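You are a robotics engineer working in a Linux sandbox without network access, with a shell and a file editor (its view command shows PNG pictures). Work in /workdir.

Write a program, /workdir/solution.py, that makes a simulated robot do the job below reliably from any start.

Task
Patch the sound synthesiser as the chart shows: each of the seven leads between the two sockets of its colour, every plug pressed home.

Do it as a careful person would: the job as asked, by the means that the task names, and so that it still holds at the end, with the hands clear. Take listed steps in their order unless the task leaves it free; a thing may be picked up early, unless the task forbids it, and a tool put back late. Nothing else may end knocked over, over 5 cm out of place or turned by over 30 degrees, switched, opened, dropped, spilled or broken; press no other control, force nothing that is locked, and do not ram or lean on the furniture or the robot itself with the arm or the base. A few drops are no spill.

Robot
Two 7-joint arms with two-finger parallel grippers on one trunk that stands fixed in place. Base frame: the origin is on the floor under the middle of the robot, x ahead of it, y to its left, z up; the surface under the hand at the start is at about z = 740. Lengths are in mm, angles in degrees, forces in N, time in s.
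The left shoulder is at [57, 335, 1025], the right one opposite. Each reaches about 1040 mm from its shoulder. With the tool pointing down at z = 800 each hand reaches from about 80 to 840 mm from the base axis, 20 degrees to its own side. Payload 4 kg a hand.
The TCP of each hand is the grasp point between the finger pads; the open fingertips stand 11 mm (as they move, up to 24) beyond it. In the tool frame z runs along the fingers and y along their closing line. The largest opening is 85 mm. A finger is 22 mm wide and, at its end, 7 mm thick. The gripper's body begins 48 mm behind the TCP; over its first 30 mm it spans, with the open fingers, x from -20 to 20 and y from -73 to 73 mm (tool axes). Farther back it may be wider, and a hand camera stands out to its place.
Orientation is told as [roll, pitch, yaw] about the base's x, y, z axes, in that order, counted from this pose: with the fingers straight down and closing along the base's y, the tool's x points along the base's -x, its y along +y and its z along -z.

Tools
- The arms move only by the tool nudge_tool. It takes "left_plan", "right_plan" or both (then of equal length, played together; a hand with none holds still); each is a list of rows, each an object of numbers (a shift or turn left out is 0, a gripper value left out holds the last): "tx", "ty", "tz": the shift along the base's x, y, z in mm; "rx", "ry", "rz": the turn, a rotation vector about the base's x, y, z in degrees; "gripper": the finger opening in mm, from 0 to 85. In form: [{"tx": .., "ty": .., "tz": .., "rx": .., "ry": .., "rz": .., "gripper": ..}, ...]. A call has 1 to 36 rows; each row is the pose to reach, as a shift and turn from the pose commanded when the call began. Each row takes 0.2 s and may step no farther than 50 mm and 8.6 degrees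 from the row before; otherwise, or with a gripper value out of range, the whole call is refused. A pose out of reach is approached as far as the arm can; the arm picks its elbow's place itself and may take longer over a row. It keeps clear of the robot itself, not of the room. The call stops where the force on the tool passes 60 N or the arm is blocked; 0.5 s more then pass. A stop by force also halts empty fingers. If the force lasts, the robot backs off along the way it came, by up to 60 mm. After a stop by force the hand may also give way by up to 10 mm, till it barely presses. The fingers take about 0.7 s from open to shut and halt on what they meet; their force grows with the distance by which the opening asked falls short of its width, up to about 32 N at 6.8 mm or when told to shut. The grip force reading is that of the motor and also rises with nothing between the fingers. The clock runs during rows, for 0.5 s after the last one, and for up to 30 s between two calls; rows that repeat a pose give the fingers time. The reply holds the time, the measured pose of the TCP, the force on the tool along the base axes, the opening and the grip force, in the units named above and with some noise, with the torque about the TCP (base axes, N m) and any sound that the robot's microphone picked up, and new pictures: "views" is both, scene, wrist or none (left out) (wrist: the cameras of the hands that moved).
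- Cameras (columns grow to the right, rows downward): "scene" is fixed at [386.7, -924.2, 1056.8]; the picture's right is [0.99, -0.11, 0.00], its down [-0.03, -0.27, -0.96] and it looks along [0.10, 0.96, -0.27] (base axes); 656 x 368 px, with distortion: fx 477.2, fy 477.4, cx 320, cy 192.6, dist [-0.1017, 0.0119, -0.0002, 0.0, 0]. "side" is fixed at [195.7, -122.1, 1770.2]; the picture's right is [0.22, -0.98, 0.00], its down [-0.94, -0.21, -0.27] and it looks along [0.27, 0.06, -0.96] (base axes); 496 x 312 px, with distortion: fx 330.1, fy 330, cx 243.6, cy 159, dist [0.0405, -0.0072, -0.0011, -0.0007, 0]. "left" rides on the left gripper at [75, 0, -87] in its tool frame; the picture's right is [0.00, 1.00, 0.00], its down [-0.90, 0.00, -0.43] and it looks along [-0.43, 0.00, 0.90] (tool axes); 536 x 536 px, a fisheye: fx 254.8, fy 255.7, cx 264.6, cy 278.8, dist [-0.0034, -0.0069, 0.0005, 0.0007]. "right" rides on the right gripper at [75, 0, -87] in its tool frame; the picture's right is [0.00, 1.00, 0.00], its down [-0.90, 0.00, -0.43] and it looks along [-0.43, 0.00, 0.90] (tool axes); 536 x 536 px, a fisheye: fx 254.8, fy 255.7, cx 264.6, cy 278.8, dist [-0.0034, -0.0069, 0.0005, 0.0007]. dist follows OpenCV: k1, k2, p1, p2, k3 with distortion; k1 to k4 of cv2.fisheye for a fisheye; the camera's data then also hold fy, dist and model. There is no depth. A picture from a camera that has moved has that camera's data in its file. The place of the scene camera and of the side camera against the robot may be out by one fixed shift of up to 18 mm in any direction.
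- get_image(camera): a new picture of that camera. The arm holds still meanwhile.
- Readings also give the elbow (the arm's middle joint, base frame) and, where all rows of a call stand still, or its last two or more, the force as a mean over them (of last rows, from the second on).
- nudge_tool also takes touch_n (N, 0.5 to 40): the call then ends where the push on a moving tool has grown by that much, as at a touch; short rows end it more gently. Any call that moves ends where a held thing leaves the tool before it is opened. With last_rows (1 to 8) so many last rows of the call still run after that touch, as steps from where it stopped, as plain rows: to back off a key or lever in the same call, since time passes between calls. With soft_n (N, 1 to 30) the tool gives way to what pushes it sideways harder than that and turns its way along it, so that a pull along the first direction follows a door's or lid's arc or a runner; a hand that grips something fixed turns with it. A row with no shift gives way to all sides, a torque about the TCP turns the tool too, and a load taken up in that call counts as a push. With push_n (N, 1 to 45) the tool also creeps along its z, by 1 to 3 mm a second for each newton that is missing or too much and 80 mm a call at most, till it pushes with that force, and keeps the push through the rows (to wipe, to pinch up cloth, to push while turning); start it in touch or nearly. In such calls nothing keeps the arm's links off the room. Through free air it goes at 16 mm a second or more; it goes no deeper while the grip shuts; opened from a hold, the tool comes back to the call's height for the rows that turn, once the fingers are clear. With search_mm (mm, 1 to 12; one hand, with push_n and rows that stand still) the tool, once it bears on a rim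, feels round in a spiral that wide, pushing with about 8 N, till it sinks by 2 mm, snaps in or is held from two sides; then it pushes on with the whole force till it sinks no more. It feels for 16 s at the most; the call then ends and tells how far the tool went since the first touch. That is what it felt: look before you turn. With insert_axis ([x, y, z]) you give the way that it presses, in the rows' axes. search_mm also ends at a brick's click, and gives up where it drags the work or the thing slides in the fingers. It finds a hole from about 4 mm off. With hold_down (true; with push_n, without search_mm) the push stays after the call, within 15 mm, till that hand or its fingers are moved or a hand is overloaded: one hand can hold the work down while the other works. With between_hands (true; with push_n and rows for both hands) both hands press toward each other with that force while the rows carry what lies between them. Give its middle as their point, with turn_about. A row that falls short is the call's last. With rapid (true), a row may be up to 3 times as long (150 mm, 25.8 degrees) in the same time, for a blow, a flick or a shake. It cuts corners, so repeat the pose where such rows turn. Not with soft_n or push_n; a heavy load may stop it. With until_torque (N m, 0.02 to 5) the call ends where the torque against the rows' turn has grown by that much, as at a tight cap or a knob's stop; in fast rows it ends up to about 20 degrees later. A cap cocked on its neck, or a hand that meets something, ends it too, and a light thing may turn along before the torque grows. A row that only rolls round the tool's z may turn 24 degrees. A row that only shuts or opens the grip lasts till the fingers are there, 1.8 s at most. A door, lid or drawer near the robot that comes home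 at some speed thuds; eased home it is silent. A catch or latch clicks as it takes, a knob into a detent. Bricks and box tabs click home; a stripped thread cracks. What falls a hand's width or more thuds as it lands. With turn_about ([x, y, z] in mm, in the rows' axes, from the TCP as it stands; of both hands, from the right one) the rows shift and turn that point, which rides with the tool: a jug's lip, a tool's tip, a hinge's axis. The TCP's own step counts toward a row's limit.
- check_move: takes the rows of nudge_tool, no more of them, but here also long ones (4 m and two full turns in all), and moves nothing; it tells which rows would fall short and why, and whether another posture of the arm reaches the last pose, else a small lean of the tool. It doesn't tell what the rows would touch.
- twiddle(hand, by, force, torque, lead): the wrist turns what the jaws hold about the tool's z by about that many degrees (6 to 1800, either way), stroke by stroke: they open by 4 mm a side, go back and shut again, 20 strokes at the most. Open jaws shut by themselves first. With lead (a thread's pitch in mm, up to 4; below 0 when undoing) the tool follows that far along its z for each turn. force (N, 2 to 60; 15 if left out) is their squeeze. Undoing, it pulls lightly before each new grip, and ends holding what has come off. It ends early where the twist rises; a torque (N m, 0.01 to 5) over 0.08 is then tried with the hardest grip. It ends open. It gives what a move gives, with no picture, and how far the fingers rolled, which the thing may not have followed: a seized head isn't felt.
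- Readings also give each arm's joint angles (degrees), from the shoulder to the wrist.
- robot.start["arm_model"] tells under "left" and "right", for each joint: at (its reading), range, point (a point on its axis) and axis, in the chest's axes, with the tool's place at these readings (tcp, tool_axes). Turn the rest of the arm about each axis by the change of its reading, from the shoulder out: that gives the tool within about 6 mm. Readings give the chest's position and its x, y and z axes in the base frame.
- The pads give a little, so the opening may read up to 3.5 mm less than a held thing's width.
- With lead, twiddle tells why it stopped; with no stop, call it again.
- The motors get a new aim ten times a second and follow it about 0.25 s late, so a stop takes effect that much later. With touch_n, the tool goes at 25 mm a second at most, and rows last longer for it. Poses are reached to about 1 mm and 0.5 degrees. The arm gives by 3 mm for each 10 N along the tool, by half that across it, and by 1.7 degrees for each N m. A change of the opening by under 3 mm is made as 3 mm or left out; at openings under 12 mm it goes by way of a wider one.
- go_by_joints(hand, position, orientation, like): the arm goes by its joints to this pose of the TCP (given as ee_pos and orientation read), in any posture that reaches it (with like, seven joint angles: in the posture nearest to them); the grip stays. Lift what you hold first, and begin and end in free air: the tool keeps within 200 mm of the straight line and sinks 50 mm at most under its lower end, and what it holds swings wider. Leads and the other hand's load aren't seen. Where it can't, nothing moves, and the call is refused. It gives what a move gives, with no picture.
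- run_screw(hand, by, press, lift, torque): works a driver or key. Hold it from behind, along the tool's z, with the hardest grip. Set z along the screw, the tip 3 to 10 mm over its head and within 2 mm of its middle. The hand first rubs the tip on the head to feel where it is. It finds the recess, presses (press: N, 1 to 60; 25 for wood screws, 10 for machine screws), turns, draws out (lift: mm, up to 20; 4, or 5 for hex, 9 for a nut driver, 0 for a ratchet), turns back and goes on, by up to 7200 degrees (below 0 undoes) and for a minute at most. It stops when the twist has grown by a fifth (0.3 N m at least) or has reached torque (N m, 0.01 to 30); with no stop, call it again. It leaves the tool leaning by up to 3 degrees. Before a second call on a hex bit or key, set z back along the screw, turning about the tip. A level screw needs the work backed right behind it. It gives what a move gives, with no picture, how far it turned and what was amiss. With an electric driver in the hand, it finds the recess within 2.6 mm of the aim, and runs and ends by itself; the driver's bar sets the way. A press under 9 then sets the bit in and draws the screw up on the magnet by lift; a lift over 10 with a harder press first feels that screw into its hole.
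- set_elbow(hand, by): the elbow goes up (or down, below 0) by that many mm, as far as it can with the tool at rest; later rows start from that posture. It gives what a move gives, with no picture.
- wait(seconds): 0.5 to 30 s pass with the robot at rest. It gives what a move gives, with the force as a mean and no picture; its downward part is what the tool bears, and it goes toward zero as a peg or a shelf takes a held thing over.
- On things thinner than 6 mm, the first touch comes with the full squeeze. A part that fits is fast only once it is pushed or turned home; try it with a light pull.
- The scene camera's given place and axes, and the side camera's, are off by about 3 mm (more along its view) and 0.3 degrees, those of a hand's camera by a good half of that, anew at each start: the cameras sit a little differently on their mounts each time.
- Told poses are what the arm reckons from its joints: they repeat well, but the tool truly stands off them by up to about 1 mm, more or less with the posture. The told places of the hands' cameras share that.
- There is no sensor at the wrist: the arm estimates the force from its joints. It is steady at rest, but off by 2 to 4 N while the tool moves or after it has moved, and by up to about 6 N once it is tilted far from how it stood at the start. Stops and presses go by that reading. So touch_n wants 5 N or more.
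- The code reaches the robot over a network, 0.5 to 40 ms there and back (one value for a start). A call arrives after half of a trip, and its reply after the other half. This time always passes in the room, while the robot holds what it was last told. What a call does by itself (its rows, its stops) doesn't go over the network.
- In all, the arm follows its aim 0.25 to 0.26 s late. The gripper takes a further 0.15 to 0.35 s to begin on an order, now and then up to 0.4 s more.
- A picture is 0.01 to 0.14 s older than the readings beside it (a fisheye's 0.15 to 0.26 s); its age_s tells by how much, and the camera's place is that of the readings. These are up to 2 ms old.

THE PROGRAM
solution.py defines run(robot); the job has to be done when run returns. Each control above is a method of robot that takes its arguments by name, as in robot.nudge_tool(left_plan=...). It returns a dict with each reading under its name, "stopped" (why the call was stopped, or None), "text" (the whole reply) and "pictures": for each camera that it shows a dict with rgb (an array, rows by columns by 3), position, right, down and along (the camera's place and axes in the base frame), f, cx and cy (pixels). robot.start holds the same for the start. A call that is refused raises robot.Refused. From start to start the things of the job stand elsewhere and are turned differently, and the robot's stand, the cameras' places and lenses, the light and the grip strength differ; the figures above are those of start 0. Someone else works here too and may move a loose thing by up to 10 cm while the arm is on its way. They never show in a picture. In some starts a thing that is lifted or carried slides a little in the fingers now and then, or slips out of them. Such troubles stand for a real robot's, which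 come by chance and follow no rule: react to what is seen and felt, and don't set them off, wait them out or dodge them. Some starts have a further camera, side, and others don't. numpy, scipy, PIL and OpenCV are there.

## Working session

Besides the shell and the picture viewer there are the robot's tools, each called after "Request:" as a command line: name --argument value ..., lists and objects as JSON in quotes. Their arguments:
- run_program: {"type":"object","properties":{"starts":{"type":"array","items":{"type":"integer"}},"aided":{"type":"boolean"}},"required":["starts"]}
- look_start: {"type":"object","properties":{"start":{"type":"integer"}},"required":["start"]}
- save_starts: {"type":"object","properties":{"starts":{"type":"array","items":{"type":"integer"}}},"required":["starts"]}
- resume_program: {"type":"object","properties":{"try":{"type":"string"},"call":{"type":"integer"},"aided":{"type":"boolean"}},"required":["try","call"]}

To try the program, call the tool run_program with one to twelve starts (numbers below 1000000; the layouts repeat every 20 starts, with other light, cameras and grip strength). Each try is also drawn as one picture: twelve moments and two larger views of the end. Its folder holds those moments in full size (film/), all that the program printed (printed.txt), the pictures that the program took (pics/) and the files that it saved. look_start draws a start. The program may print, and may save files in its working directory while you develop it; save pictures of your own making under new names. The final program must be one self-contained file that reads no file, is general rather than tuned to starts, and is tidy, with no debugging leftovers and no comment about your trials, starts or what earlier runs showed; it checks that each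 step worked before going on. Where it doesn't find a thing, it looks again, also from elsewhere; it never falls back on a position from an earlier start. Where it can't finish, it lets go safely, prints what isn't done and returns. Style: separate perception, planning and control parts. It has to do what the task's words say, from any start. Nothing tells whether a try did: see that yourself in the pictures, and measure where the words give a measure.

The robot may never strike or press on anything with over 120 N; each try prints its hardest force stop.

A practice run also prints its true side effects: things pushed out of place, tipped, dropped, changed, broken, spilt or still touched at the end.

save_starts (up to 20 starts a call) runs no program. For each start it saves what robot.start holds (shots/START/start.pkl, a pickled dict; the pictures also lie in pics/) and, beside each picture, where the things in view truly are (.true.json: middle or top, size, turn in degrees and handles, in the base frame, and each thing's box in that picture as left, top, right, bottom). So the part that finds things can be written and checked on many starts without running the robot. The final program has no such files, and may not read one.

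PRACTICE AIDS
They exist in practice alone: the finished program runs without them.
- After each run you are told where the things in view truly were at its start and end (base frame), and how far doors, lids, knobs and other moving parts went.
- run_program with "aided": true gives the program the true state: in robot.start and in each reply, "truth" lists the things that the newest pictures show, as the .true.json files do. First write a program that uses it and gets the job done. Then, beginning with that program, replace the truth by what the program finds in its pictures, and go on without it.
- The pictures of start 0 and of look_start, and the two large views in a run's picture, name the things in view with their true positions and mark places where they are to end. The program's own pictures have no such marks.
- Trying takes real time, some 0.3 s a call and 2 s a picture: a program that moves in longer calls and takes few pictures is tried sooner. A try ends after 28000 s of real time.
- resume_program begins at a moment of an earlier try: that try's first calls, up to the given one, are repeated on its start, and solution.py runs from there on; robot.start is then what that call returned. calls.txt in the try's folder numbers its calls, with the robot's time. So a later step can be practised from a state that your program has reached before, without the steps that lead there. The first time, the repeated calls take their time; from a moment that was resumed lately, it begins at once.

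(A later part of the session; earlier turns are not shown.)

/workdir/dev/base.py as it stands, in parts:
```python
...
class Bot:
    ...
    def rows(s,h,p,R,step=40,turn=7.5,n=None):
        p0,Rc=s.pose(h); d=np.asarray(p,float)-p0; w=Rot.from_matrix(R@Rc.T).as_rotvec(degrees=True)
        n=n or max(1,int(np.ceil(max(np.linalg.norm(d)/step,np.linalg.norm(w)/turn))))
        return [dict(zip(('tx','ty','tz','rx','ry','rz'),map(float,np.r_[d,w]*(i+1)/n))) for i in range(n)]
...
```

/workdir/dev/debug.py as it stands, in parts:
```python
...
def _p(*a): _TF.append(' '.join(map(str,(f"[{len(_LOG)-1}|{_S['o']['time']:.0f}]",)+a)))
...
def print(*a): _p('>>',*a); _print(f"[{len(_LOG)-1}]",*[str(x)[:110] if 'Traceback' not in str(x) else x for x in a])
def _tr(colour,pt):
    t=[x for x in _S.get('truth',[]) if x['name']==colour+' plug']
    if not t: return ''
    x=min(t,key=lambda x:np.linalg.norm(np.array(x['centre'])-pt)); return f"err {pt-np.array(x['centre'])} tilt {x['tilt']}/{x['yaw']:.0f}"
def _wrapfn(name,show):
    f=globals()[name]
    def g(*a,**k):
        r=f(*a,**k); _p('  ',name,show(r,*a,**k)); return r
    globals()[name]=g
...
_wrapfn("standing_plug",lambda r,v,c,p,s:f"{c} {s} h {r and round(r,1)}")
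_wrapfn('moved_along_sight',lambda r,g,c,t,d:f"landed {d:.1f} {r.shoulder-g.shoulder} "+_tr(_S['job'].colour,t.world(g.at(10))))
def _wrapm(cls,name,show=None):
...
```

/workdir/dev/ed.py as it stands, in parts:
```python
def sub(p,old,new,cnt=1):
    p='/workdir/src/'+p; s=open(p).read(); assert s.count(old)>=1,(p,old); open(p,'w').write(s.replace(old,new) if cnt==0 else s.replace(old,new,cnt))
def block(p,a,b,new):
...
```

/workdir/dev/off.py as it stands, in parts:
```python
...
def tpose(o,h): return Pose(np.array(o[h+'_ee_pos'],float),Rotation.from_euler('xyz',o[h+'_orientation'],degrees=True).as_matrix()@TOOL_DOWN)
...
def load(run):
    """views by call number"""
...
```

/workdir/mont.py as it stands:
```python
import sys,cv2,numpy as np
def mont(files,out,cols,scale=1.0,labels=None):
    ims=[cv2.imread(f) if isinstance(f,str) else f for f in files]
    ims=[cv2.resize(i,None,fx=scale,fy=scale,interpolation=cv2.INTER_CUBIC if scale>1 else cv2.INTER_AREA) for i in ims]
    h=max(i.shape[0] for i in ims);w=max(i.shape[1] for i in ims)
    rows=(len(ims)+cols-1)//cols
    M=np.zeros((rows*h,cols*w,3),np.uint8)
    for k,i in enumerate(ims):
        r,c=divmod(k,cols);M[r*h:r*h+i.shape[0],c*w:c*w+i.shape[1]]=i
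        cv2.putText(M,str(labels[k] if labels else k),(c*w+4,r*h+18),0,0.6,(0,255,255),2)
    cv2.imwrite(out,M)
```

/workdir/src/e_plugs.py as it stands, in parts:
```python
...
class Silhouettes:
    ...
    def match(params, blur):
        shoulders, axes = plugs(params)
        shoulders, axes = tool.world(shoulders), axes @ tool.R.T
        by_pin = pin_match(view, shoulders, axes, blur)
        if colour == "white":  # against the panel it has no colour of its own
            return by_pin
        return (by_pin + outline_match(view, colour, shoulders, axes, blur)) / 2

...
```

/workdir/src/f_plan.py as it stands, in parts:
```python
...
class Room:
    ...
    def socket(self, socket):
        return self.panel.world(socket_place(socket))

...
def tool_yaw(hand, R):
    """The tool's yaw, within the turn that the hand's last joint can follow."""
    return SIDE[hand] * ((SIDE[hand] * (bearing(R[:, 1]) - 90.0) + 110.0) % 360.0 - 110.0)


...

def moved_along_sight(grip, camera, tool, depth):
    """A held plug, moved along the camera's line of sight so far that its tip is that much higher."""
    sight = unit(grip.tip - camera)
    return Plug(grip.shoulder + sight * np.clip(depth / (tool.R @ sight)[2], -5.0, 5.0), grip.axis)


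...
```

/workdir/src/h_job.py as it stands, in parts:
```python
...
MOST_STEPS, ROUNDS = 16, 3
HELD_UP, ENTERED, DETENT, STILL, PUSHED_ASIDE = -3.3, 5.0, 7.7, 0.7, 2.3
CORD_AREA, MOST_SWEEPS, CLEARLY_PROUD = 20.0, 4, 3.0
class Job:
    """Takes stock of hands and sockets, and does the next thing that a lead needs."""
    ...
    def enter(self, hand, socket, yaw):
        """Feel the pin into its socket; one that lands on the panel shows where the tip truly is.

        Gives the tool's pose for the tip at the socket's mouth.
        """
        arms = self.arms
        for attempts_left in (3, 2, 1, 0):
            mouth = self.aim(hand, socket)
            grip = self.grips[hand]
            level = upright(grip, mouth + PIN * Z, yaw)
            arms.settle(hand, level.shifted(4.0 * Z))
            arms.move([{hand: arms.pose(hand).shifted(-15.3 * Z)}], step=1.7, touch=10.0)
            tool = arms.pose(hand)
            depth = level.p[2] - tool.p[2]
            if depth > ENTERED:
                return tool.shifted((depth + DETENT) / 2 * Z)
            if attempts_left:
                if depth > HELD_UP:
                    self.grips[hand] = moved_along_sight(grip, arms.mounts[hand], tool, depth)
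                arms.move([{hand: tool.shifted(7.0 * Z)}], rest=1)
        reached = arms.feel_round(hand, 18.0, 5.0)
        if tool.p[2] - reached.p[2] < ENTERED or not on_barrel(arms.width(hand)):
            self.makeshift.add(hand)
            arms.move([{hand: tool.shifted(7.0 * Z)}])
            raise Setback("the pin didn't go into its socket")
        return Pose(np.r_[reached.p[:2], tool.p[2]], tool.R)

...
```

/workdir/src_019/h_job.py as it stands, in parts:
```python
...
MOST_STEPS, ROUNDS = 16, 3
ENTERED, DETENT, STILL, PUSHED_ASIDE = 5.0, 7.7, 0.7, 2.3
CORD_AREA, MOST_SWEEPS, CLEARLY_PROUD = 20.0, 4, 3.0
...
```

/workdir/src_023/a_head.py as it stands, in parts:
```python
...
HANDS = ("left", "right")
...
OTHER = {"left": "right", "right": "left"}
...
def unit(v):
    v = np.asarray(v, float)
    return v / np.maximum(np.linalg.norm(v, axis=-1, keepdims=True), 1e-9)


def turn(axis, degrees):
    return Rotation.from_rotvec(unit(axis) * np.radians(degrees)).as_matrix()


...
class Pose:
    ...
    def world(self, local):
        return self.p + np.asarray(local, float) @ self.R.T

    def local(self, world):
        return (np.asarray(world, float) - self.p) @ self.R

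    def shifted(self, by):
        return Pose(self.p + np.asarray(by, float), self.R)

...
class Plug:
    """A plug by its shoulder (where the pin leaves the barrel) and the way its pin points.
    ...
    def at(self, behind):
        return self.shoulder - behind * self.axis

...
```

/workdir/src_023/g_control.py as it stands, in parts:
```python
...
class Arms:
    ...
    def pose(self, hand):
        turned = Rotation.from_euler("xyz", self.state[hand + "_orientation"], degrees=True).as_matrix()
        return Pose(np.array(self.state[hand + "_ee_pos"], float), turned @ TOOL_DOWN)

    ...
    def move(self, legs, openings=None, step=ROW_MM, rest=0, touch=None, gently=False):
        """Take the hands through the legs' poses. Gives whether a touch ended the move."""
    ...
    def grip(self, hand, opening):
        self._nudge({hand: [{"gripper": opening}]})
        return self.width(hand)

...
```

View /workdir/runs/024_start25/film.png

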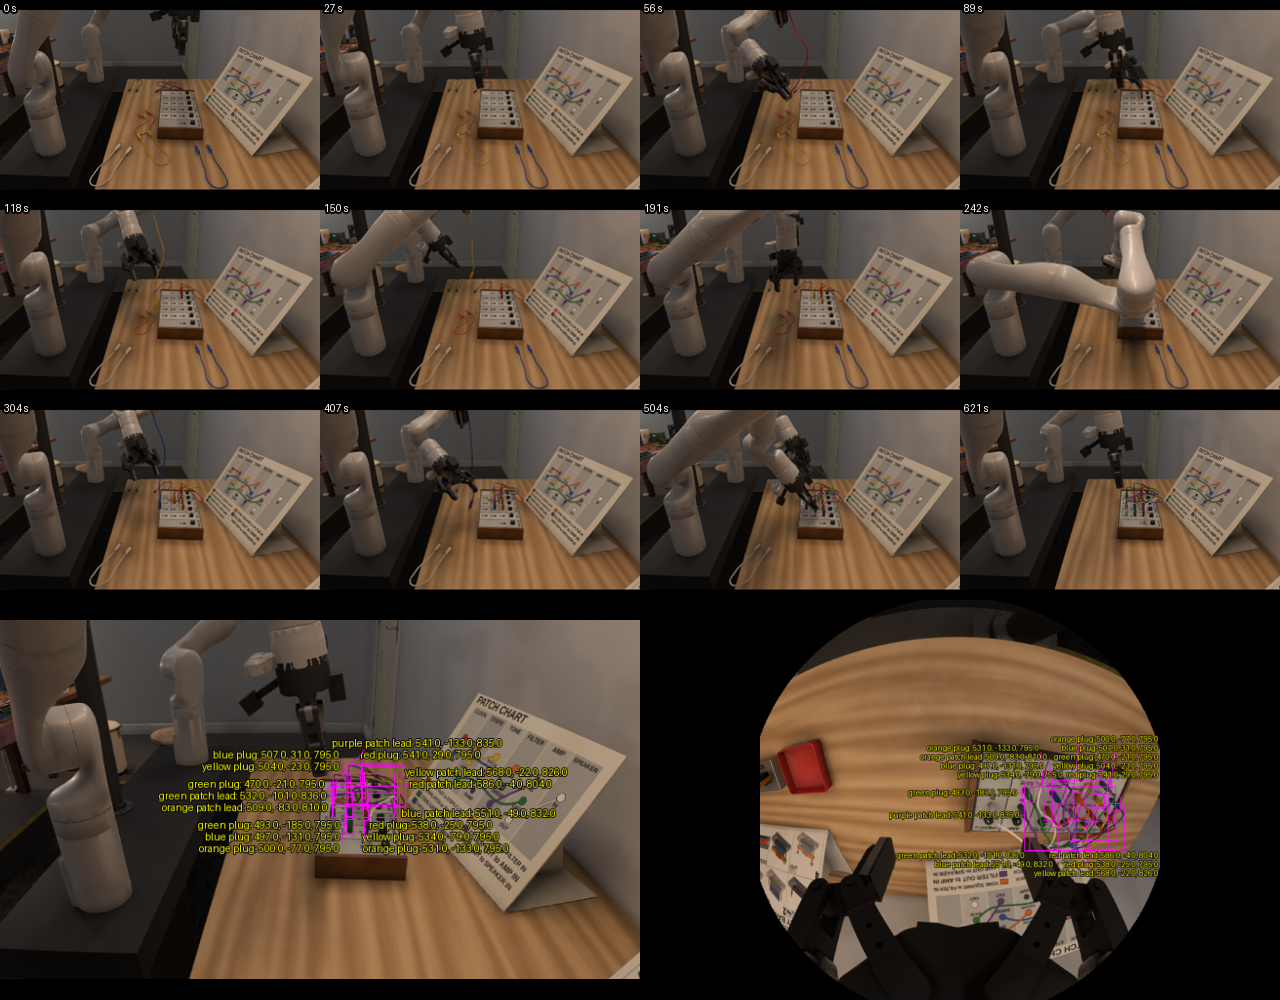

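```bash
cd /workdir && cat dev/stat.py | head -30; python3 dev/stat.py runs/024* | cut -c1-220; ls runs/024_start25 runs/024_start25/film; grep -n -B14 -A3 '>>' runs/024_start38/trace.txt | cut -c1-170 | head -70
```

```text
import re,sys,collections,numpy as np
for run in sys.argv[1:]:
    L=open(f'/workdir/runs/{run}/trace.txt').read().split('\n'); out=[]; cur=None; grasps=[]
    for l in L:
        if (m:=re.match(r'\[(\d+)\|\d+\] plug_in (\w+) (\w+)',l)): cur=[f'{m[1]}{m[2][0]}{m[3][0].upper()}']; out.append(cur); sl=None
        elif re.match(r'\[\d+\|\d+\] [a-z]',l): cur=None
        elif cur is None: continue
        elif 'held_plug' in l and sl is None: sl=re.search(r'-> \[.*?\] ([\d.]+)',l)[1]; cur.append(f'/{float(sl):.0f}')
        elif 'landed' in l: cur.append('x')
        elif 'enter' in l: cur.append('e' if 'True' in l else 'F')
        elif 'press' in l: cur.append('S' if 'True' in l else 'n')
        elif '>>' in l: cur.append('!')
    print(run[-7:],' '.join(''.join(c) for c in out))
runs/024_start25:
calls.txt
film
film.png
log.pkl
pics
printed.txt
solution.py
states.pkl
trace.txt

runs/024_start25/film:
00_0s.png
01_27s.png
02_56s.png
03_89s.png
04_118s.png
05_150s.png
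06_191s.png
07_242s.png
08_304s.png
09_407s.png
10_504s.png
11_621s.png
14-[25|39]    take_posture right [ 45  26   3 118  76   2  98]
15-[27|41]    take_posture left [ -21   34 -101   69   41   98  166]
16-[34|54]    hanging_plug 1 0.97 off [-8.8 27.4 -4.8] tilt 18 err [-1.8  3.6  1.3] tilt 18/-177
17-[34|54]    swing 0.0
18-[38|57]    hanging_plug 1 1.03 off [-10.3  25.2  -5.1] tilt 11 err [-2.7  1.7  1. ] tilt 18/-177
19-[38|57]    swing 0.9
20-[42|61]    hanging_plug 1 1.03 off [-4.1 22.5 -8.5] tilt 8 err [ 3.2 -1.  -2.4] tilt 18/-177
21-[42|61]    swing 0.0
22-[42|61]    hanging_plug 2 1.00 off [-6.8 23.7 -6.6] tilt 18 err [-0.3  0.6 -0.5] tilt 18/-177
23-[42|61]    air_grasps gap 145 rpy [-21. -34. -66.]
24-[44|66]    close_on left w 11.2 f 30.0 [ 9.8  0.  31. ] 38 at [ 470.6 -262.3  868.4]
25-[45|66]    held_plug 0.95 [ 9.8  0.  31. ] 38.4 -> [ 9.4 -0.3 30.6] 38.4 err [-0.8  0.5  0.3] tilt 18/-176
26-[45|66] plug_in red right (1, 0)
27-[47|70]    held_plug 0.76 [ 9.9 -0.  33.2] 37.1 -> [16.2 -0.2 41.4] 37.3 err [ 5.2  1.2 -1.4] tilt 14/130
28:[47|70] >> red lead: the plug has shifted in the fingers
29-[47|70] hand_over red left
30-[54|81]    hanging_plug 1 0.82 off [-16.9  15.9  -9.6] tilt 29 err [ 10.   30.2 -15.2] tilt 40/149
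31-[54|81]    swing 0.0
--
135-[199|278]    held_plug 0.65 [12.1 -0.9 26.7] 40.4 -> [12.1 -0.2 26.8] 39.7 err [-5.9 -2.7  3.4] tilt 6/114
136-[199|278]    cord_near 0.0
137-[199|278]    aim [2.  1.  1.4]
138-[202|282]    moved_along_sight landed -2.9 [-2.   0.   4.6] err [-5.  -2.5  3. ] tilt 9/115
139-[204|283]    held_plug 0.69 [10.1 -0.2 31.4] 39.7 -> [10.1 -0.1 31.3] 39.9 err [-0.8 -0.7  0.8] tilt 10/115
140-[204|283]    cord_near 0.0
141-[204|283]    aim [1.9 0.3 1.3]
142-[209|304]    feel_round 18.0 [  34.1 -118.9  -10.5] False
143-[209|304]    enter True fwd/left/z [  6.9  -1.7 -10.4] F [-0.2, 1.6, 5.5] err [ 1.6  0.1 -2.4] tilt 48/116
144-[211|308]    press 21.0 [ 10.1   1.6 -19. ] False
145-[213|311]    press 24.0 [  7.9   0.1 -18.8] False
146-[215|314]    press 26.0 [  7.4  -0.2 -18.9] False
147-[217|317] press_afresh orange right (3, 0)
148-[218|317]    standing_plug orange (3, 0) h None
149:[223|323] >> orange lead: the right fingers missed, and shut to 0.0 mm
150-[223|323] hand_over orange left
151-[227|329]    hanging_plug 1 0.97 off [  5.8 -34.4  -5.7] tilt 14 err [ 3.5 -0.1 -1.6] tilt 17/174
152-[227|329]    swing 12.2
--
385-[517|715]    standing_plug green (4, 1) h 1.5
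386-[517|715]    standing_plug green (1, 2) h 0.0
387-[517|715]    standing_plug green (1, 2) h 0.0
388-[517|715]    standing_plug green (1, 2) h 1.5
389-[517|715]    standing_plug green (1, 2) h 1.0
390-[517|715]    standing_plug white (5, 0) h 0.0
391-[517|715]    standing_plug white (5, 0) h 0.0
392-[517|715]    standing_plug white (5, 0) h 0.0
393-[517|715]    standing_plug white (5, 0) h 0.0
394-[517|715]    standing_plug white (4, 2) h 0.0
395-[517|715]    standing_plug white (4, 2) h 0.0
396-[517|715]    standing_plug white (4, 2) h 0.0
397-[517|715]    standing_plug white (4, 2) h 0.0
398-[517|715] put_down white
399:[518|718] >> All seven leads are patched.Traceback (most recent call last):
  File "/workdir/dev/stat.py", line 3, in <module>
    L=open(f'/workdir/runs/{run}/trace.txt').read().split('\n'); out=[]; cur=None; grasps=[]
      ~~~~^^^^^^^^^^^^^^^^^^^^^^^^^^^^^^^^^^
FileNotFoundError: [Errno 2] No such file or directory: '/workdir/runs/runs/024_start25/trace.txt'
```

```bash
cd /workdir && python3 dev/stat.py $(cd runs; ls -d 024*) | cut -c1-260; sed -n '5,13p;26,50p;108,150p' runs/024_start38/trace.txt | grep -v swing | cut -c1-170
```

```text
start25 49rR/36eS 59rL/39eS 110yR/40xenS 126yL/37eS 174oR/40eS 185oL/45e 242bL/36eS 251bR/39eS 299pR/34eS 310pL/37eS 356gR/36eS 366gL/34eS 421wR/34eS 431wL/36eS
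start26 46rR/40eS 57rL/38eS 104yR/42enS 117yL/37xeS 174oR/39eS 184oL/38xxeS 245bL/38eS 254bR/36eS 302pR/36eS 312pL/37eS 358gR/36eS 367gL/40xxeS 425wR/38eS 434wL/38xxenS
start38 45rR/37! 61rL/38xxxeS 86rR/32eS 132yR/38eS 141yL/38eS 187oR/40xxxennn 238oR/34eS 249oL/38eS 304bL/35eS 313bR/38eS 367pR/37eS 377pL/38eS 429gR/38eS 439gL/36eS 491wR/39eS 502wL/38eS
start39 46rR/38eS 57rL/37xeS 110yR/41eS 119yL/36eS 170oR/41eS 179oL/37eS 231bL/37eS 242bR/36eS 293pR/37eS 302pL/37eS 353gR/38eS 363gL/38eS 411wR/38xxennS 433wL/39eS
[17|30]    hanging_plug 1 1.02 off [14.2 -1.9 -5. ] tilt 7 err [ 6.3 10.8 -6.9] tilt 3/126
[21|34]    hanging_plug 1 1.02 off [ 16.  -10.6  -2.3] tilt 6 err [ 8.6  2.5 -4.3] tilt 3/126
[21|34]    hanging_plug 2 0.98 off [  8.3 -13.8   1.7] tilt 2 err [ 0.6 -0.8 -0.3] tilt 3/126
[21|34]    air_grasps gap 126 rpy [  2. -36.  35.]
[23|38]    close_on right w 11.2 f 29.6 [ 9.9 -0.  33.2] 37 at [485.7  40.1 876.7]
[24|38]    held_plug 0.78 [ 9.9 -0.  33.2] 37.1 -> [ 9.7  0.2 32.9] 37.3 err [ 0.4 -0.5  0.1] tilt 3/126
[24|38] hand_over red right
[45|66] plug_in red right (1, 0)
[47|70]    held_plug 0.76 [ 9.9 -0.  33.2] 37.1 -> [16.2 -0.2 41.4] 37.3 err [ 5.2  1.2 -1.4] tilt 14/130
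[47|70] >> red lead: the plug has shifted in the fingers
[47|70] hand_over red left
[54|81]    hanging_plug 1 0.82 off [-16.9  15.9  -9.6] tilt 29 err [ 10.   30.2 -15.2] tilt 40/149
[58|84]    hanging_plug 1 0.96 off [ 1.8 -6.9 -7. ] tilt 39 err [ 27.9   7.9 -12.3] tilt 40/149
[58|84]    hanging_plug 2 0.85 off [-26.6 -15.1   5.6] tilt 38 err [ 0.4 -0.4  0.3] tilt 40/149
[58|84]    air_grasps gap 155 rpy [ 38. -46. -17.]
[60|89]    close_on right w 11.2 f 30.1 [ 9.4  0.  31.9] 34 at [450.8  38.8 880.6]
[61|89]    held_plug 0.73 [ 9.4  0.  31.9] 34.2 -> [ 9.2  0.4 31.7] 33.9 err [-0.7 -0.5  0.7] tilt 32/141
[61|89] plug_in red left (0, 0)
[63|93]    held_plug 0.81 [ 9.8  0.  31. ] 38.4 -> [ 9.6  0.  30.9] 38.4 err [-0.8  0.5  0.1] tilt 0/-114
[63|93]    cord_near 0.0
[63|93]    aim [3.2 1.6 0.6]
[67|98]    moved_along_sight landed -0.2 [-0.1 -0.   0.3] err [-0.2  0.5 -0.5] tilt 0/-114
[69|98]    held_plug 0.86 [ 9.5 -0.  31.2] 38.4 -> [ 9.4 -0.1 31.3] 37.9 err [-0.1  0.4 -0.1] tilt 0/-114
[69|98]    cord_near 0.0
[69|98]    aim [2.5 1.4 0.5]
[71|102]    moved_along_sight landed 1.0 [ 0.8  0.  -2. ] err [0.2 0.5 0.1] tilt 1/-114
[73|103]    held_plug 0.83 [10.2 -0.  29.3] 37.9 -> [10.1  0.2 29.3] 37.2 err [-1.8  1.3  0.7] tilt 1/-114
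[73|103]    cord_near 0.0
[73|103]    aim [2.1 1.7 0.5]
[77|107]    moved_along_sight landed -1.7 [-1.3 -0.   3.1] err [-2.5  1.6  0.8] tilt 2/-114
[166|236]    hanging_plug 1 1.06 off [ 3.6  9.4 -3.4] tilt 4 err [ 2.8 -7.7 -5.4] tilt 4/-118
[170|238]    hanging_plug 1 1.04 off [12.7 11.7 -5.2] tilt 5 err [11.8 -5.3 -7.2] tilt 4/-118
[170|238]    hanging_plug 2 0.99 off [ 0.5 16.6  1.1] tilt 2 err [-0.2 -0.4 -0.9] tilt 4/-118
[170|238]    air_grasps gap 131 rpy [ -2. -36. -35.]
[172|242]    close_on left w 11.2 f 29.2 [ 9.8  0.  32.4] 38 at [ 477.9 -269.4  876.1]
[173|242]    held_plug 0.86 [ 9.8  0.  32.4] 38.1 -> [ 9.6 -0.2 32. ] 38.6 err [-0.4  0.3 -0.5] tilt 4/-118
[173|242] hand_over orange left
[180|256]    hanging_plug 1 0.98 off [ -4.1 -24.8  -5.4] tilt 16 err [ 0.8 -2.2 -0.3] tilt 18/170
[184|259]    hanging_plug 1 0.99 off [ -1.6 -21.9  -6.6] tilt 13 err [ 3.1  0.1 -1.5] tilt 18/170
[184|259]    hanging_plug 2 0.99 off [ -2.8 -22.3  -6.2] tilt 17 err [ 1.8 -0.3 -1.1] tilt 18/170
[184|259]    air_grasps gap 144 rpy [ 20. -34.  66.]
[186|265]    close_on right w 11.2 f 29.6 [ 9.7 -0.  32. ] 39 at [474.6  31.7 868.8]
[187|265]    held_plug 0.78 [ 9.7 -0.  32. ] 39.4 -> [ 9.7  0.2 32.1] 39.2 err [-0.6 -2.3  1. ] tilt 18/171
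[187|265] plug_in orange right (3, 0)
[189|268]    held_plug 0.70 [ 9.7 -0.  32. ] 39.4 -> [ 9.9  0.6 32. ] 40.2 err [-1.8  0.   1.2] tilt 2/113
[189|268]    cord_near 0.0
[189|268]    aim [1.9 1.2 1.4]
[191|272]    moved_along_sight landed 0.3 [ 0.3 -0.  -0.6] err [-1.7 -0.4  0.8] tilt 3/114
[193|272]    held_plug 0.71 [10.2  0.6 31.4] 40.2 -> [10.2 -0.9 31.2] 40.4 err [-1.1 -1.7  1.3] tilt 3/113
[193|272]    cord_near 0.0
[193|272]    aim [2.1 1.  1.3]
[197|277]    moved_along_sight landed 2.9 [ 2.   0.  -4.6] err [-1.5 -2.2  1. ] tilt 7/114
[199|278]    held_plug 0.65 [12.1 -0.9 26.7] 40.4 -> [12.1 -0.2 26.8] 39.7 err [-5.9 -2.7  3.4] tilt 6/114
[199|278]    cord_near 0.0
[199|278]    aim [2.  1.  1.4]
[202|282]    moved_along_sight landed -2.9 [-2.   0.   4.6] err [-5.  -2.5  3. ] tilt 9/115
[204|283]    held_plug 0.69 [10.1 -0.2 31.4] 39.7 -> [10.1 -0.1 31.3] 39.9 err [-0.8 -0.7  0.8] tilt 10/115
[204|283]    cord_near 0.0
[204|283]    aim [1.9 0.3 1.3]
[209|304]    feel_round 18.0 [  34.1 -118.9  -10.5] False
[209|304]    enter True fwd/left/z [  6.9  -1.7 -10.4] F [-0.2, 1.6, 5.5] err [ 1.6  0.1 -2.4] tilt 48/116
[211|308]    press 21.0 [ 10.1   1.6 -19. ] False
[213|311]    press 24.0 [  7.9   0.1 -18.8] False
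[215|314]    press 26.0 [  7.4  -0.2 -18.9] False
[217|317] press_afresh orange right (3, 0)
[218|317]    standing_plug orange (3, 0) h None
[223|323] >> orange lead: the right fingers missed, and shut to 0.0 mm
[223|323] hand_over orange left
```

```bash
cd /workdir && cat sh.py; python3 sh.py 024_start38 45 47 $(seq 186 218)
```

```text
import sys
exec(open('/workdir/dev/off.py').read())
calls=[]
for a in sys.argv[2:]:
    calls+=list(range(int(a.split('-')[0]),int(a.split('-')[-1])+1))
sheet(sys.argv[1],calls)
```

View /workdir/v/a.png

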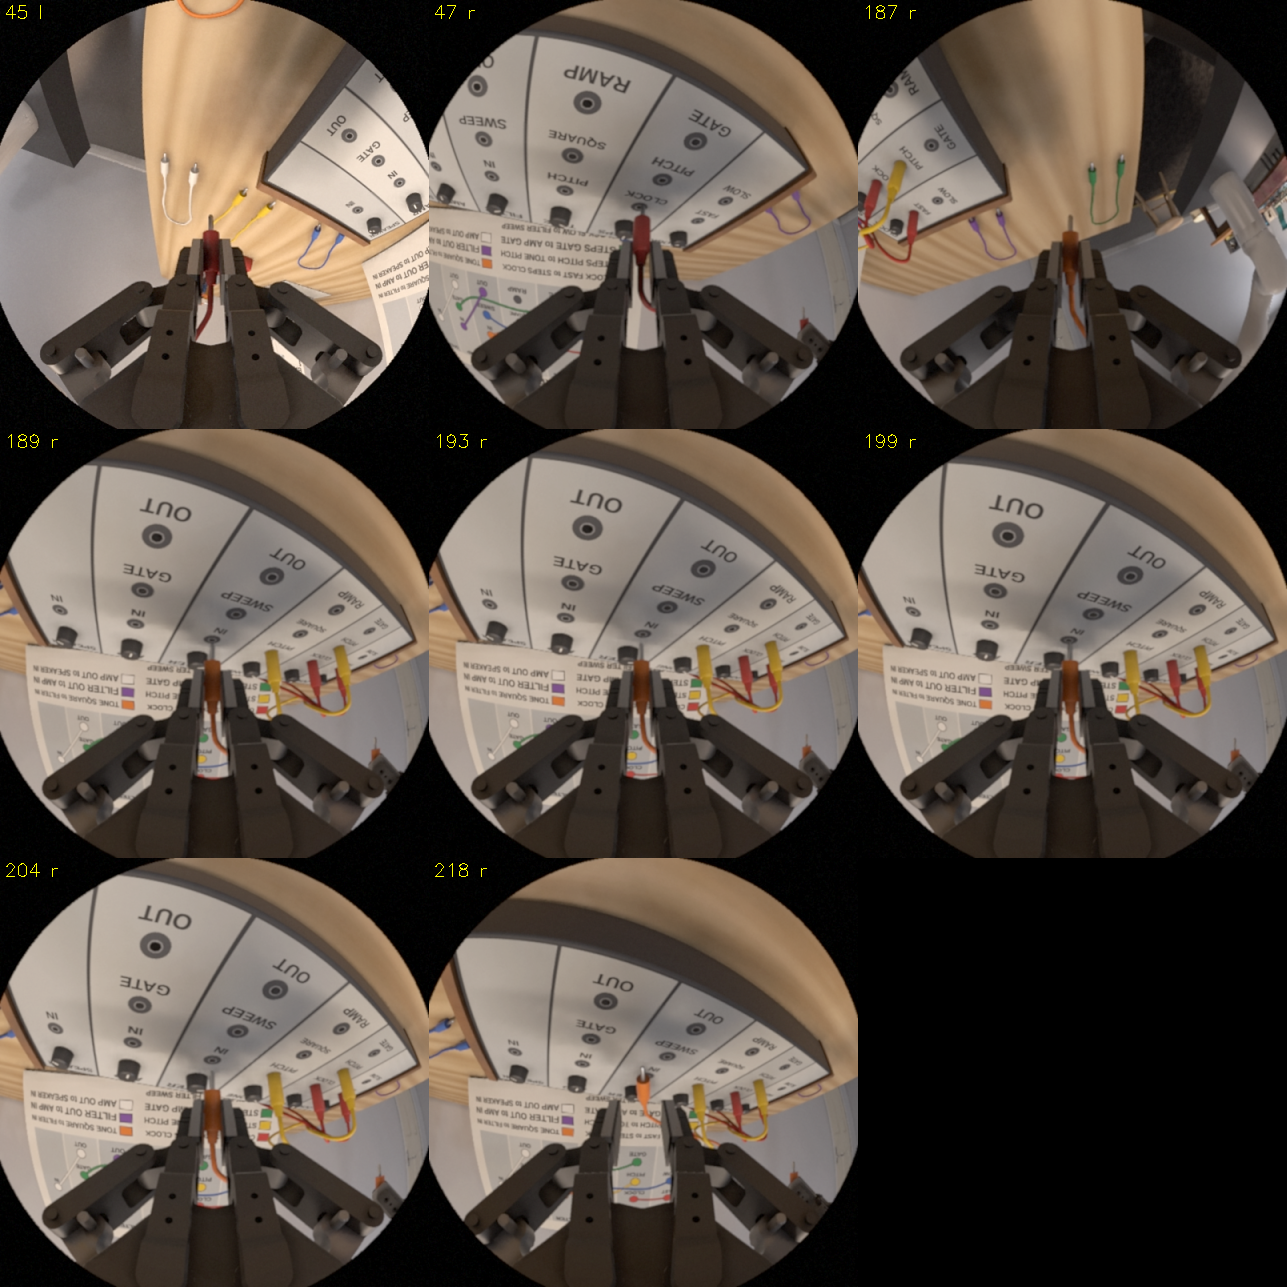

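```bash
cd /workdir && cat dev/land.py; sed -n '50,62p' runs/024_start38/trace.txt | cut -c1-170; grep -A12 'plug_in orange left' runs/024_start25/trace.txt | cut -c1-170; grep -A16 'plug_in white right' runs/024_start39/trace.txt | cut -c1-170;  grep -A16 'plug_in orange left' runs/024_start26/trace.txt | cut -c1-170
```

```text
import re,sys,glob
for run in sys.argv[1:]:
  for d in sorted(glob.glob(f'/workdir/runs/{run}*')):
    cur=None; out=[]
    for l in open(d+'/trace.txt'):
        if (m:=re.match(r'\[(\d+)\|\d+\] plug_in (\w+) (\w+)',l)): cur=[f'{m[1]}{m[2][:2]}{m[3][0].upper()}']; out.append(cur)
        elif re.match(r'\[\d+\|\d+\] (pick|hand|insp)',l): cur=None
        elif cur is None: continue
        elif (m:=re.search(r'landed (\S+) \[.*?\] ?(?:err \[(.*?)\])?',l)): cur.append(m[1]+('('+','.join(m[2].split())+')' if m[2] else ''))
        elif (m:=re.search(r'enter True fwd/left/z \[(.*?)\]',l)): cur.append('e'+m[1].split()[0])
    print(d[-7:],' | '.join(' '.join(c) for c in out if len(c)>2 and not c[1].startswith('e')))
[77|107]    moved_along_sight landed -1.7 [-1.3 -0.   3.1] err [-2.5  1.6  0.8] tilt 2/-114
[79|108]    held_plug 0.85 [ 8.7  0.2 32.4] 37.2 -> [ 8.5 -0.1 32.4] 36.4 err [ 0.7  0.2 -0.4] tilt 2/-114
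[79|108]    cord_near 0.0
[79|108]    aim [2.3 1.4 0.5]
[81|111]    enter True fwd/left/z [ 1.2  0.6 -7.4] F [1.1, 1.8, 9.8] err [ 1.2  0.3 -0.1] tilt 3/-114
[82|114]   ! snap 
[83|114]    press 21.0 [  0.5   0.5 -14.1] True
[86|117]    standing_plug red (0, 0) h 1.0
[86|117] plug_in red right (1, 0)
[88|120]    held_plug 0.75 [ 9.4  0.  31.9] 34.2 -> [ 9.   0.2 32.1] 32.2 err [-1.1 -0.8  0.8] tilt 2/153
[88|120]    cord_near 0.0
[88|120]    aim [0.9 0.4 0.9]
[90|124]    enter True fwd/left/z [ 0.5  0.9 -6.8] F [-0.1, 0.2, 5.9] err [-0.6  0.1  0.7] tilt 0/152
[185|258] plug_in orange left (2, 1)
[187|261]    held_plug 0.69 [10.5  0.  30.7] 45.3 -> [10.5 -0.1 30.8] 45.1 err [-1.2 -0.1  0.3] tilt 2/-177
[187|261]    cord_near 120.0
[187|261]    aim [0.5 1.1 0.3]
[189|264]    enter True fwd/left/z [ 0.3 -0.3 -6.9] F [-1.0, -0.4, 3.7] err [-1.3 -0.4  0. ] tilt 4/-179
[189|264] sweep orange left (2, 1)
[192|272]    held_plug 0.73 [10.5 -0.1 30.8] 45.1 -> [10.5  0.2 30.8] 45.1 err [-1.1  0.2  0. ] tilt 3/-179
[192|272]    cord_near 0.0
[192|272]    aim [0.1 0.6 0.4]
[194|275]    enter True fwd/left/z [ 0.2  0.8 -7.4] F [0.0, 1.8, 5.7] err [-0.5  0.1 -0.4] tilt 4/-179
[196|278]    press 21.0 [ -0.    0.2 -10.8] False
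[197|281]   ! snap 
[198|282]    press 24.0 [ -0.8   0.8 -15.9] True
[411|586] plug_in white right (5, 0)
[413|590]    held_plug 0.79 [10.1  0.  31.8] 39.2 -> [11.  -0.1 33.4] 37.9 
[413|590]    cord_near 0.0
[413|590]    aim [-3.1 -0.8 -0.3]
[416|593]    moved_along_sight landed -0.2 [-0.2 -0.   0.4] 
[418|594]    held_plug 0.74 [10.9 -0.1 33.8] 37.9 -> [10.8 -0.4 33.9] 37.4 
[418|594]    cord_near 0.0
[418|594]    aim [-2.8 -1.2  0.2]
[420|597]    moved_along_sight landed 0.5 [ 0.4  0.  -0.9] 
[422|598]    held_plug 0.77 [11.2 -0.4 33. ] 37.4 -> [11.3 -0.3 33.1] 37.4 
[422|598]    cord_near 0.0
[422|598]    aim [-3.1 -1.2  0. ]
[424|601]    enter True fwd/left/z [-0.5 -0.3 -6.4] F [0.6, -0.7, 9.2] 
[426|604]    press 21.0 [-0.5 -0.4 -7.7] False
[428|608]    press 24.0 [-0.8 -0.5 -9.6] False
[429|610]   ! snap 
[430|611]    press 26.0 [ -2.   -0.9 -15.4] True
[184|259] plug_in orange left (2, 1)
[186|262]    held_plug 0.74 [ 9.8  0.  31.9] 38.2 -> [ 9.4  0.1 31.4] 38.2 err [-0.4  0.5  0.5] tilt 1/-103
[186|262]    cord_near 0.0
[186|262]    aim [ 0.5  1.7 -0.3]
[190|267]    moved_along_sight landed 1.0 [ 0.8  0.  -1.9] err [-0.3  0.4 -0.4] tilt 1/-103
[192|268]    held_plug 0.71 [10.2  0.1 29.5] 38.2 -> [10.1 -0.2 29.6] 37.7 err [-2.   0.8  0.8] tilt 0/-103
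[192|268]    cord_near 0.0
[192|268]    aim [ 0.2  1.4 -0.3]
[196|272]    moved_along_sight landed -1.4 [-1.1 -0.   2.5] err [-2.   0.5  0.9] tilt 1/-103
[198|273]    held_plug 0.77 [ 9.  -0.2 32.1] 37.7 -> [ 9.1 -0.1 32.1] 38.0 err [ 0.1 -0.2 -0.7] tilt 1/-103
[198|273]    cord_near 0.0
[198|273]    aim [ 0.1  1.5 -0.4]
[202|280]    enter True fwd/left/z [ 0.5 -0.1 -7.6] F [-1.5, 0.1, 9.8] err [ 0.   0.6 -0.1] tilt 0/-103
[203|282]   ! snap 
[204|283]    press 21.0 [ -0.1   0.1 -14.3] True
[207|286]    standing_plug orange (2, 1) h 0.5
[207|286] pick_up blue
```

```bash
cd /workdir && cat > dev/land2.py <<'EOF'
exec(open('dev/off.py').read())
import re,ast
from multiprocessing import Pool
def one(d):
    log=pickle.load(open(d+'/log.pkl','rb')); T=open(d+'/trace.txt').read().split('\n'); out=[]; cur=None
    def tru(i,c,near):
        t=[x for x in log[i][2].get('truth',[]) if x['name']==c+' plug']
        t=[x for x in t if np.linalg.norm(np.array(x['centre'])-near)<45]
        return min(t,key=lambda x:np.linalg.norm(np.array(x['centre'])-near)) if t else None
    seqs=[]
    for l in T:
        k=int(l[1:].split('|')[0]) if l else 0
        if (m:=re.search(r'\] plug_in (\w+) (\w+) (\(.*\))',l)): cur=dict(c=m[1],h=m[2],so=m[3],tries=[],run=d[-11:],k=k,snap=None); seqs.append(cur)
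        elif re.match(r'\[\d+\|\d+\] (pick|hand|insp|sweep|press_af)',l): cur=None
        elif cur is None: continue
        elif 'held_plug' in l: cur['img']=k; cur['slant']=float(re.search(r'-> \[.*?\] ([\d.]+)',l)[1])
        elif (m:=re.search(r'landed (\S+)',l)): cur['tries'].append((cur['img'],k,float(m[1]),cur['slant']))
        elif 'enter True' in l: cur['tries'].append((cur['img'],k,7.0,cur['slant']))
        elif 'standing_plug' in l and cur['snap'] is None: cur['snap']=k
    for s in seqs:
        if s['c'] in('white','purple') or not s['snap']: continue
        h=s['h']; P=[x[2] for x in log[:s['snap']] if 'left_ee_pos' in x[2]]
        tool=tpose(log[s['tries'][-1][1]][2],h); seat=tru(s['snap'],s['c'],tool.world([8,0,25]))
        if not seat or abs(seat['centre'][2]-795)>0.7: continue
        for n,(img,k,depth,sl) in enumerate(s['tries']):
            T0=tpose([x[2] for x in log[:img] if 'left_ee_pos' in x[2]][-1],h); T1=tpose(log[k-1][2],h); T2=tpose(log[k][2],h)
            t=tru(img,s['c'],T0.world([8,0,25]))
            if not t: continue
            c=T1.world(T0.local(t['centre'])); yaw=tool_yaw(h,T1.R)
            e=(c-seat['centre'])@turn(Z,yaw); dr=(T2.p-T1.p)@turn(Z,yaw)
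            out.append((s['run'],s['k'],s['c'],h,n,depth,e[0],e[1],e[2],t['tilt'],sl,dr[0],dr[1],t))
    return out
with Pool(4) as p: rows=sum(p.map(one,sorted(sum([glob.glob(f'runs/{r}_*') for r in sys.argv[1:]],[]))),[])
pickle.dump(rows,open('/tmp/land.pkl','wb')); print(rows[0])
A=np.array([r[4:13] for r in rows],float)
for h in HANDS:
  for name,m in(('in',A[:,1]>5),('landed',A[:,1]<5)):
    m=m&(A[:,0]==0)&np.array([r[3]==h for r in rows]); print(h,name,m.sum(),A[m].mean(0),A[m].std(0))
EOF
python3 dev/land2.py 019 022 023 024
```

```text
('019_start21', 50, 'red', 'right', 0, 7.0, np.float64(-0.4982333126241466), np.float64(-0.5951856159963365), np.float64(18.48437091953235), 1, 35.8, np.float64(0.659267498828062), np.float64(0.12396114306084279), {'name': 'red plug', 'centre': [476.0, -11.0, 816.0], 'size': [11.0, 11.0, 48.0], 'yaw': 102.0, 'tilt': 1, 'foot_top_z': [792.0, 840.0]})
left in 75 [ 0.    7.   -0.19  0.13 18.04  1.64 36.63  0.38 -0.19] [0.   0.   0.74 0.67 0.81 0.99 1.89 0.55 0.51]
left landed 8 [ 0.    0.44  0.5   0.19 17.57  1.25 37.82  0.11 -0.26] [0.   0.96 1.28 0.57 0.7  1.09 1.28 0.38 0.35]
right in 83 [ 0.    7.   -0.38 -0.32 18.1   1.43 36.95  0.48  0.28] [0.   0.   0.78 0.69 0.7  0.81 2.28 0.59 0.52]
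right landed 4 [ 0.    0.1   0.92 -0.55 16.88  1.75 37.75  0.52  0.35] [0.   0.88 1.57 0.79 0.79 1.3  2.14 0.31 0.34]
```

```bash
cd /workdir && python3 - <<'EOF'
import pickle,itertools
rows=pickle.load(open('/tmp/land.pkl','rb'))
for k,g in itertools.groupby(rows,key=lambda r:r[:4]):
    g=list(g)
    if len(g)>1: print(*k,' | '.join(f"d{r[5]:+.1f} f{r[6]:+.1f} l{r[7]:+.1f} z{r[8]:.1f} t{r[9]} dr{r[11]:+.1f},{r[12]:+.1f}" for r in g))
EOF
python3 dev/land.py 019 022 023 024 | cut -c1-420
```

```text
019_start22 79 red left d+0.3 f-0.2 l-0.5 z17.6 t1 dr-0.2,+0.3 | d+1.3 f-0.0 l-0.1 z17.6 t1 dr-0.4,+0.3 | d-2.1 f+1.7 l-0.1 z15.2 t1 dr-0.2,+0.4 | d+7.0 f-1.0 l-0.1 z19.6 t2 dr+1.0,+0.1
019_start22 293 blue right d+1.4 f+1.0 l-1.7 z17.9 t1 dr+0.0,+0.6 | d-2.0 f+3.2 l-1.0 z16.3 t1 dr-0.0,-0.1 | d+7.0 f+0.6 l-0.9 z18.3 t1 dr+0.0,+0.0
019_start24 396 green left d-1.5 f+3.0 l-0.2 z16.9 t1 dr+0.8,+0.2 | d+7.0 f-1.5 l+0.5 z19.7 t2 dr+0.5,-0.4
019_start30 50 red right d+0.4 f-1.7 l+0.4 z17.4 t4 dr+0.8,+0.6 | d+7.0 f-0.0 l-0.8 z19.0 t3 dr+0.7,+0.8
023_start36 113 yellow right d-0.8 f+2.2 l-0.1 z16.3 t1 dr+0.7,-0.2 | d+7.0 f+0.8 l-0.2 z17.9 t3 dr+0.2,-0.2
023_start37 204 orange left d+1.2 f+0.6 l+0.4 z18.0 t1 dr+0.1,-0.2 | d-1.7 f+2.9 l-0.5 z16.4 t1 dr-0.0,+0.1 | d+7.0 f-1.1 l+0.6 z18.6 t1 dr+0.3,-0.0
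024_start25 110 yellow right d-0.6 f+2.1 l-0.8 z15.9 t1 dr+0.6,+0.4 | d+7.0 f+0.9 l-0.3 z17.7 t7 dr+0.5,-0.1
024_start26 117 yellow left d-0.1 f+0.4 l+0.6 z16.4 t1 dr+0.5,-0.1 | d+7.0 f+0.8 l+0.5 z16.3 t1 dr-0.8,-1.0
024_start26 184 orange left d+1.0 f+0.7 l-0.7 z17.4 t1 dr-0.3,-0.3 | d-1.4 f+2.0 l-1.6 z16.9 t0 dr+0.1,+1.1 | d+7.0 f-0.4 l+0.6 z18.0 t1 dr+0.4,-0.7
024_start26 367 green left d+1.7 f+0.6 l+0.9 z17.8 t1 dr-0.2,-0.6 | d-1.8 f+4.3 l+0.2 z17.6 t1 dr-0.4,+0.2 | d+7.0 f+1.1 l+1.0 z17.2 t0 dr-0.3,-1.0
024_start38 61 red left d-0.2 f+1.0 l+0.9 z17.4 t0 dr+0.5,-0.5 | d+1.0 f+0.8 l-0.1 z17.5 t0 dr-0.5,+0.5 | d-1.7 f+1.5 l-1.1 z17.2 t1 dr+0.1,-0.2 | d+7.0 f-0.8 l-0.1 z16.9 t2 dr+1.1,+0.2
024_start39 57 red left d+1.1 f-2.0 l+0.1 z19.0 t4 dr-0.2,-0.8 | d+7.0 f-0.8 l-0.9 z19.1 t4 dr+0.8,+0.6
start21 305puL -2.2 e0.7 | 440whR 1.3 e-0.3 | 454whL 3.0 -1.2 0.2 e-4.3
start22 50reR 1.3(1.,0.1,-1.4) e0.3 | 79reL 0.3(0.3,-0.3,0.1) 1.3(-0.4,0.,-0.1) -2.1(-1.9,1.2,0.8) e1.1 | 204orR 0.1(-1.7,-1.,0.6) 0.6(-2.6,-0.4,1.3) -1.1(-3.1,-1.5,1.2) e0.3 | 293blR 1.4(-1.3,-0.,0.8) -2.0(-3.6,-0.9,1.8) e0.3 | 354puR 0.9 e0.9 | 506whL 1.3 -1.1 -0.2 e-0.1 e0.7
start23 279blL 1.2(-0.9,-0.1,-1.) -0.5(-1.8,0.5,0.8) 0.2(-1.5,0.3,-0.2) e-1.4 | 573whR 0.7 -1.2 e0.1 | 593whL 2.2 -2.1 1.7 e-2.
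start24 396grL -1.5(-1.2,1.,1.2) e0.8
start26 232blL 0.5(0.3,0.,0.1) -0.3(-1.,0.1,0.6) e-0.3 | 439whR 0.1 0.1 -0.2 e-0.9
start28 313puL -1.4 e0.3 | 443whL 1.3 -0.6 0.0 e-3.2
start29 113yeR -2.6(-4.1,-2.2,2.5) e0.3 | 355puR 0.9 e0.2 e-0. | 537whL 0.4 0.5 -0.2 e-1.9 2.1 -2.3 e-0.8
start30 50reR 0.4(1.1,-0.3,-0.3) e0.6 | 180orR -1.9(-3.,-1.6,1.6) e0.5 | 410grL -2.2(-4.8,1.,2.5) e0.2 | 517whL -15.5 -11.9 | 712grL 2.0(0.6,-0.1,-0.3) 0.0(-2.5,0.5,1.5) -0.0(-2.2,0.4,1.5) e3.8
start31 427whL -0.5 e-0.3
start33 422whL 1.6 -1.6 1.7 e-4.7 -3.0 e1.1
start34 362puL 1.1 -1.3 e-0.4 | 499whL 2.3 0.0 -3.0 e-0. e0.8
start35 
start35 
start36 113yeR -0.8(-1.,-2.2,1.4) e-0.1
start37 172orR -1.1(-3.,-2.2,1.) 0.1(-1.4,-0.3,0.2) e0.3 | 204orL 1.2(0.2,2.,-0.4) -1.7(-2.2,1.6,0.8) e0.2
start38 
start25 110yeR -0.6(-1.6,-0.7,1.5) e0.1
start26 117yeL -0.1(-0.9,0.5,-0.3) e-0.6 | 184orL 1.0(-0.3,0.4,-0.4) -1.4(-2.,0.5,0.9) e0.5 | 367grL 1.7(0.7,0.,-0.) -1.8(-3.2,0.8,1.4) e-0.3 | 434whL 1.9 -1.1 e0.7
start38 61reL -0.2(-0.2,0.5,-0.5) 1.0(0.2,0.5,0.1) -1.7(-2.5,1.6,0.8) e1.2 | 187orR 0.3(-1.7,-0.4,0.8) 2.9(-1.5,-2.2,1.) -2.9(-5.,-2.5,3.) e6.9
start39 57reL 1.1(2.6,-0.7,-1.2) e0.9 | 411whR -0.2 0.5 e-0.5
```

```bash
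cd /workdir && cat > /tmp/e2.py <<'EOF'
def rep(f,old,new):
    p='/workdir/src/'+f+'.py'; s=open(p).read(); assert s.count(old)==1,(f,old,s.count(old)); open(p,'w').write(s.replace(old,new))
rep('f_plan','''def moved_along_sight(grip, camera, tool, depth):
    """A held plug, moved along the camera's line of sight so far that its tip is that much higher."""
    sight = unit(grip.tip - camera)
    return Plug(grip.shoulder + sight * np.clip(depth / (tool.R @ sight)[2], -5.0, 5.0), grip.axis)
''','''def search_steps(depth):
    """Steps along the line of sight by which to look for a socket that the pin has missed.

    The camera can't tell how far off the tip is; a pin that lands early is farther off than was thought.
    """
    return list(np.diff((0.0, 3.0, 1.5, 4.5, -1.5, 1.0) if depth < -0.5 else (0.0, 1.5, -1.5, 3.0, -3.0, 0.5)))


def moved_along_sight(grip, camera, farther):
    return Plug(grip.shoulder + farther * unit(grip.tip - camera), grip.axis)
''')
rep('h_job','''        """Feel the pin into its socket; one that lands on the panel shows where the tip truly is.

        Gives the tool's pose for the tip at the socket's mouth.
        """
        arms = self.arms
        for attempts_left in (3, 2, 1, 0):
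''','''        """Feel the pin into its socket. Gives the tool's pose for the tip at the socket's mouth."""
        arms, steps = self.arms, None
        while True:
''')
rep('h_job','''            if attempts_left:
                if depth > HELD_UP:
                    self.grips[hand] = moved_along_sight(grip, arms.mounts[hand], tool, depth)
                arms.move([{hand: tool.shifted(7.0 * Z)}], rest=1)
''','''            if steps is None:
                steps = search_steps(depth)
            if not steps:
                break
            self.grips[hand] = moved_along_sight(grip, arms.mounts[hand], steps.pop(0))
            arms.move([{hand: tool.shifted(7.0 * Z)}], rest=1)
''')
rep('h_job','HELD_UP, ENTERED, DETENT, STILL, PUSHED_ASIDE = -3.3, 5.0, 7.7, 0.7, 2.3','ENTERED, DETENT, STILL, PUSHED_ASIDE = 5.0, 7.7, 0.7, 2.3')
p='/workdir/dev/debug.py'; s=open(p).read()
a=s.index("_wrapfn('moved_along_sight'"); b=s.index('\n',a)
s=s[:a]+'''def _landed(r,g,c,f):
    j=_S['job']; h=[h for h in j.grips if j.grips[h] is g][0]; t=j.arms.pose(h)
    return f"landed {(_S['mouth'][2]-t.world(g.tip)[2]):.1f} [{f:.1f}] "+_tr(j.colour,t.world(g.at(10)))
_wrapfn('moved_along_sight',_landed)'''+s[b:]
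open(p,'w').write(s)
EOF
python3 /tmp/e2.py && cat > dev/drop.py <<'EOF'

# dev: let leads fall out of the hand
_fh=Job.find_hanging; _DROP={}
def _find(s,hand,spot):
    n=_DROP[s.colour]=_DROP.get(s.colour,0)+1
    if (s.colour,n) in (('red',1),('orange',2),('blue',1),('green',2),('white',1)):
        _p('DROP',s.colour); s.arms.grip(OTHER[hand],18.0); s.arms.grip(OTHER[hand],0.0)
    return _fh(s,hand,spot)
Job.find_hanging=_find
_S['most']=30; _S['tmax']=1700
EOF
./mk.sh debug drop; sed -n '/def enter/,/return Pose(np.r_\[reached/p' src/h_job.py; python3 dev/mock.py 3 | cut -c1-100
```

```text
    def enter(self, hand, socket, yaw):
        """Feel the pin into its socket. Gives the tool's pose for the tip at the socket's mouth."""
        arms, steps = self.arms, None
        while True:
            mouth = self.aim(hand, socket)
            grip = self.grips[hand]
            level = upright(grip, mouth + PIN * Z, yaw)
            arms.settle(hand, level.shifted(4.0 * Z))
            arms.move([{hand: arms.pose(hand).shifted(-15.3 * Z)}], step=1.7, touch=10.0)
            tool = arms.pose(hand)
            depth = level.p[2] - tool.p[2]
            if depth > ENTERED:
                return tool.shifted((depth + DETENT) / 2 * Z)
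            if steps is None:
                steps = search_steps(depth)
            if not steps:
                break
            self.grips[hand] = moved_along_sight(grip, arms.mounts[hand], steps.pop(0))
            arms.move([{hand: tool.shifted(7.0 * Z)}], rest=1)
        reached = arms.feel_round(hand, 18.0, 5.0)
        if tool.p[2] - reached.p[2] < ENTERED or not on_barrel(arms.width(hand)):
            self.makeshift.add(hand)
            arms.move([{hand: tool.shifted(7.0 * Z)}])
            raise Setback("the pin didn't go into its socket")
        return Pose(np.r_[reached.p[:2], tool.p[2]], tool.R)
3 t 508 calls 245 seated 14 gap 89 plug_in/ora gbj hand_over/red:l:7 hand_over/red:l:3 plug_in/red:l
```

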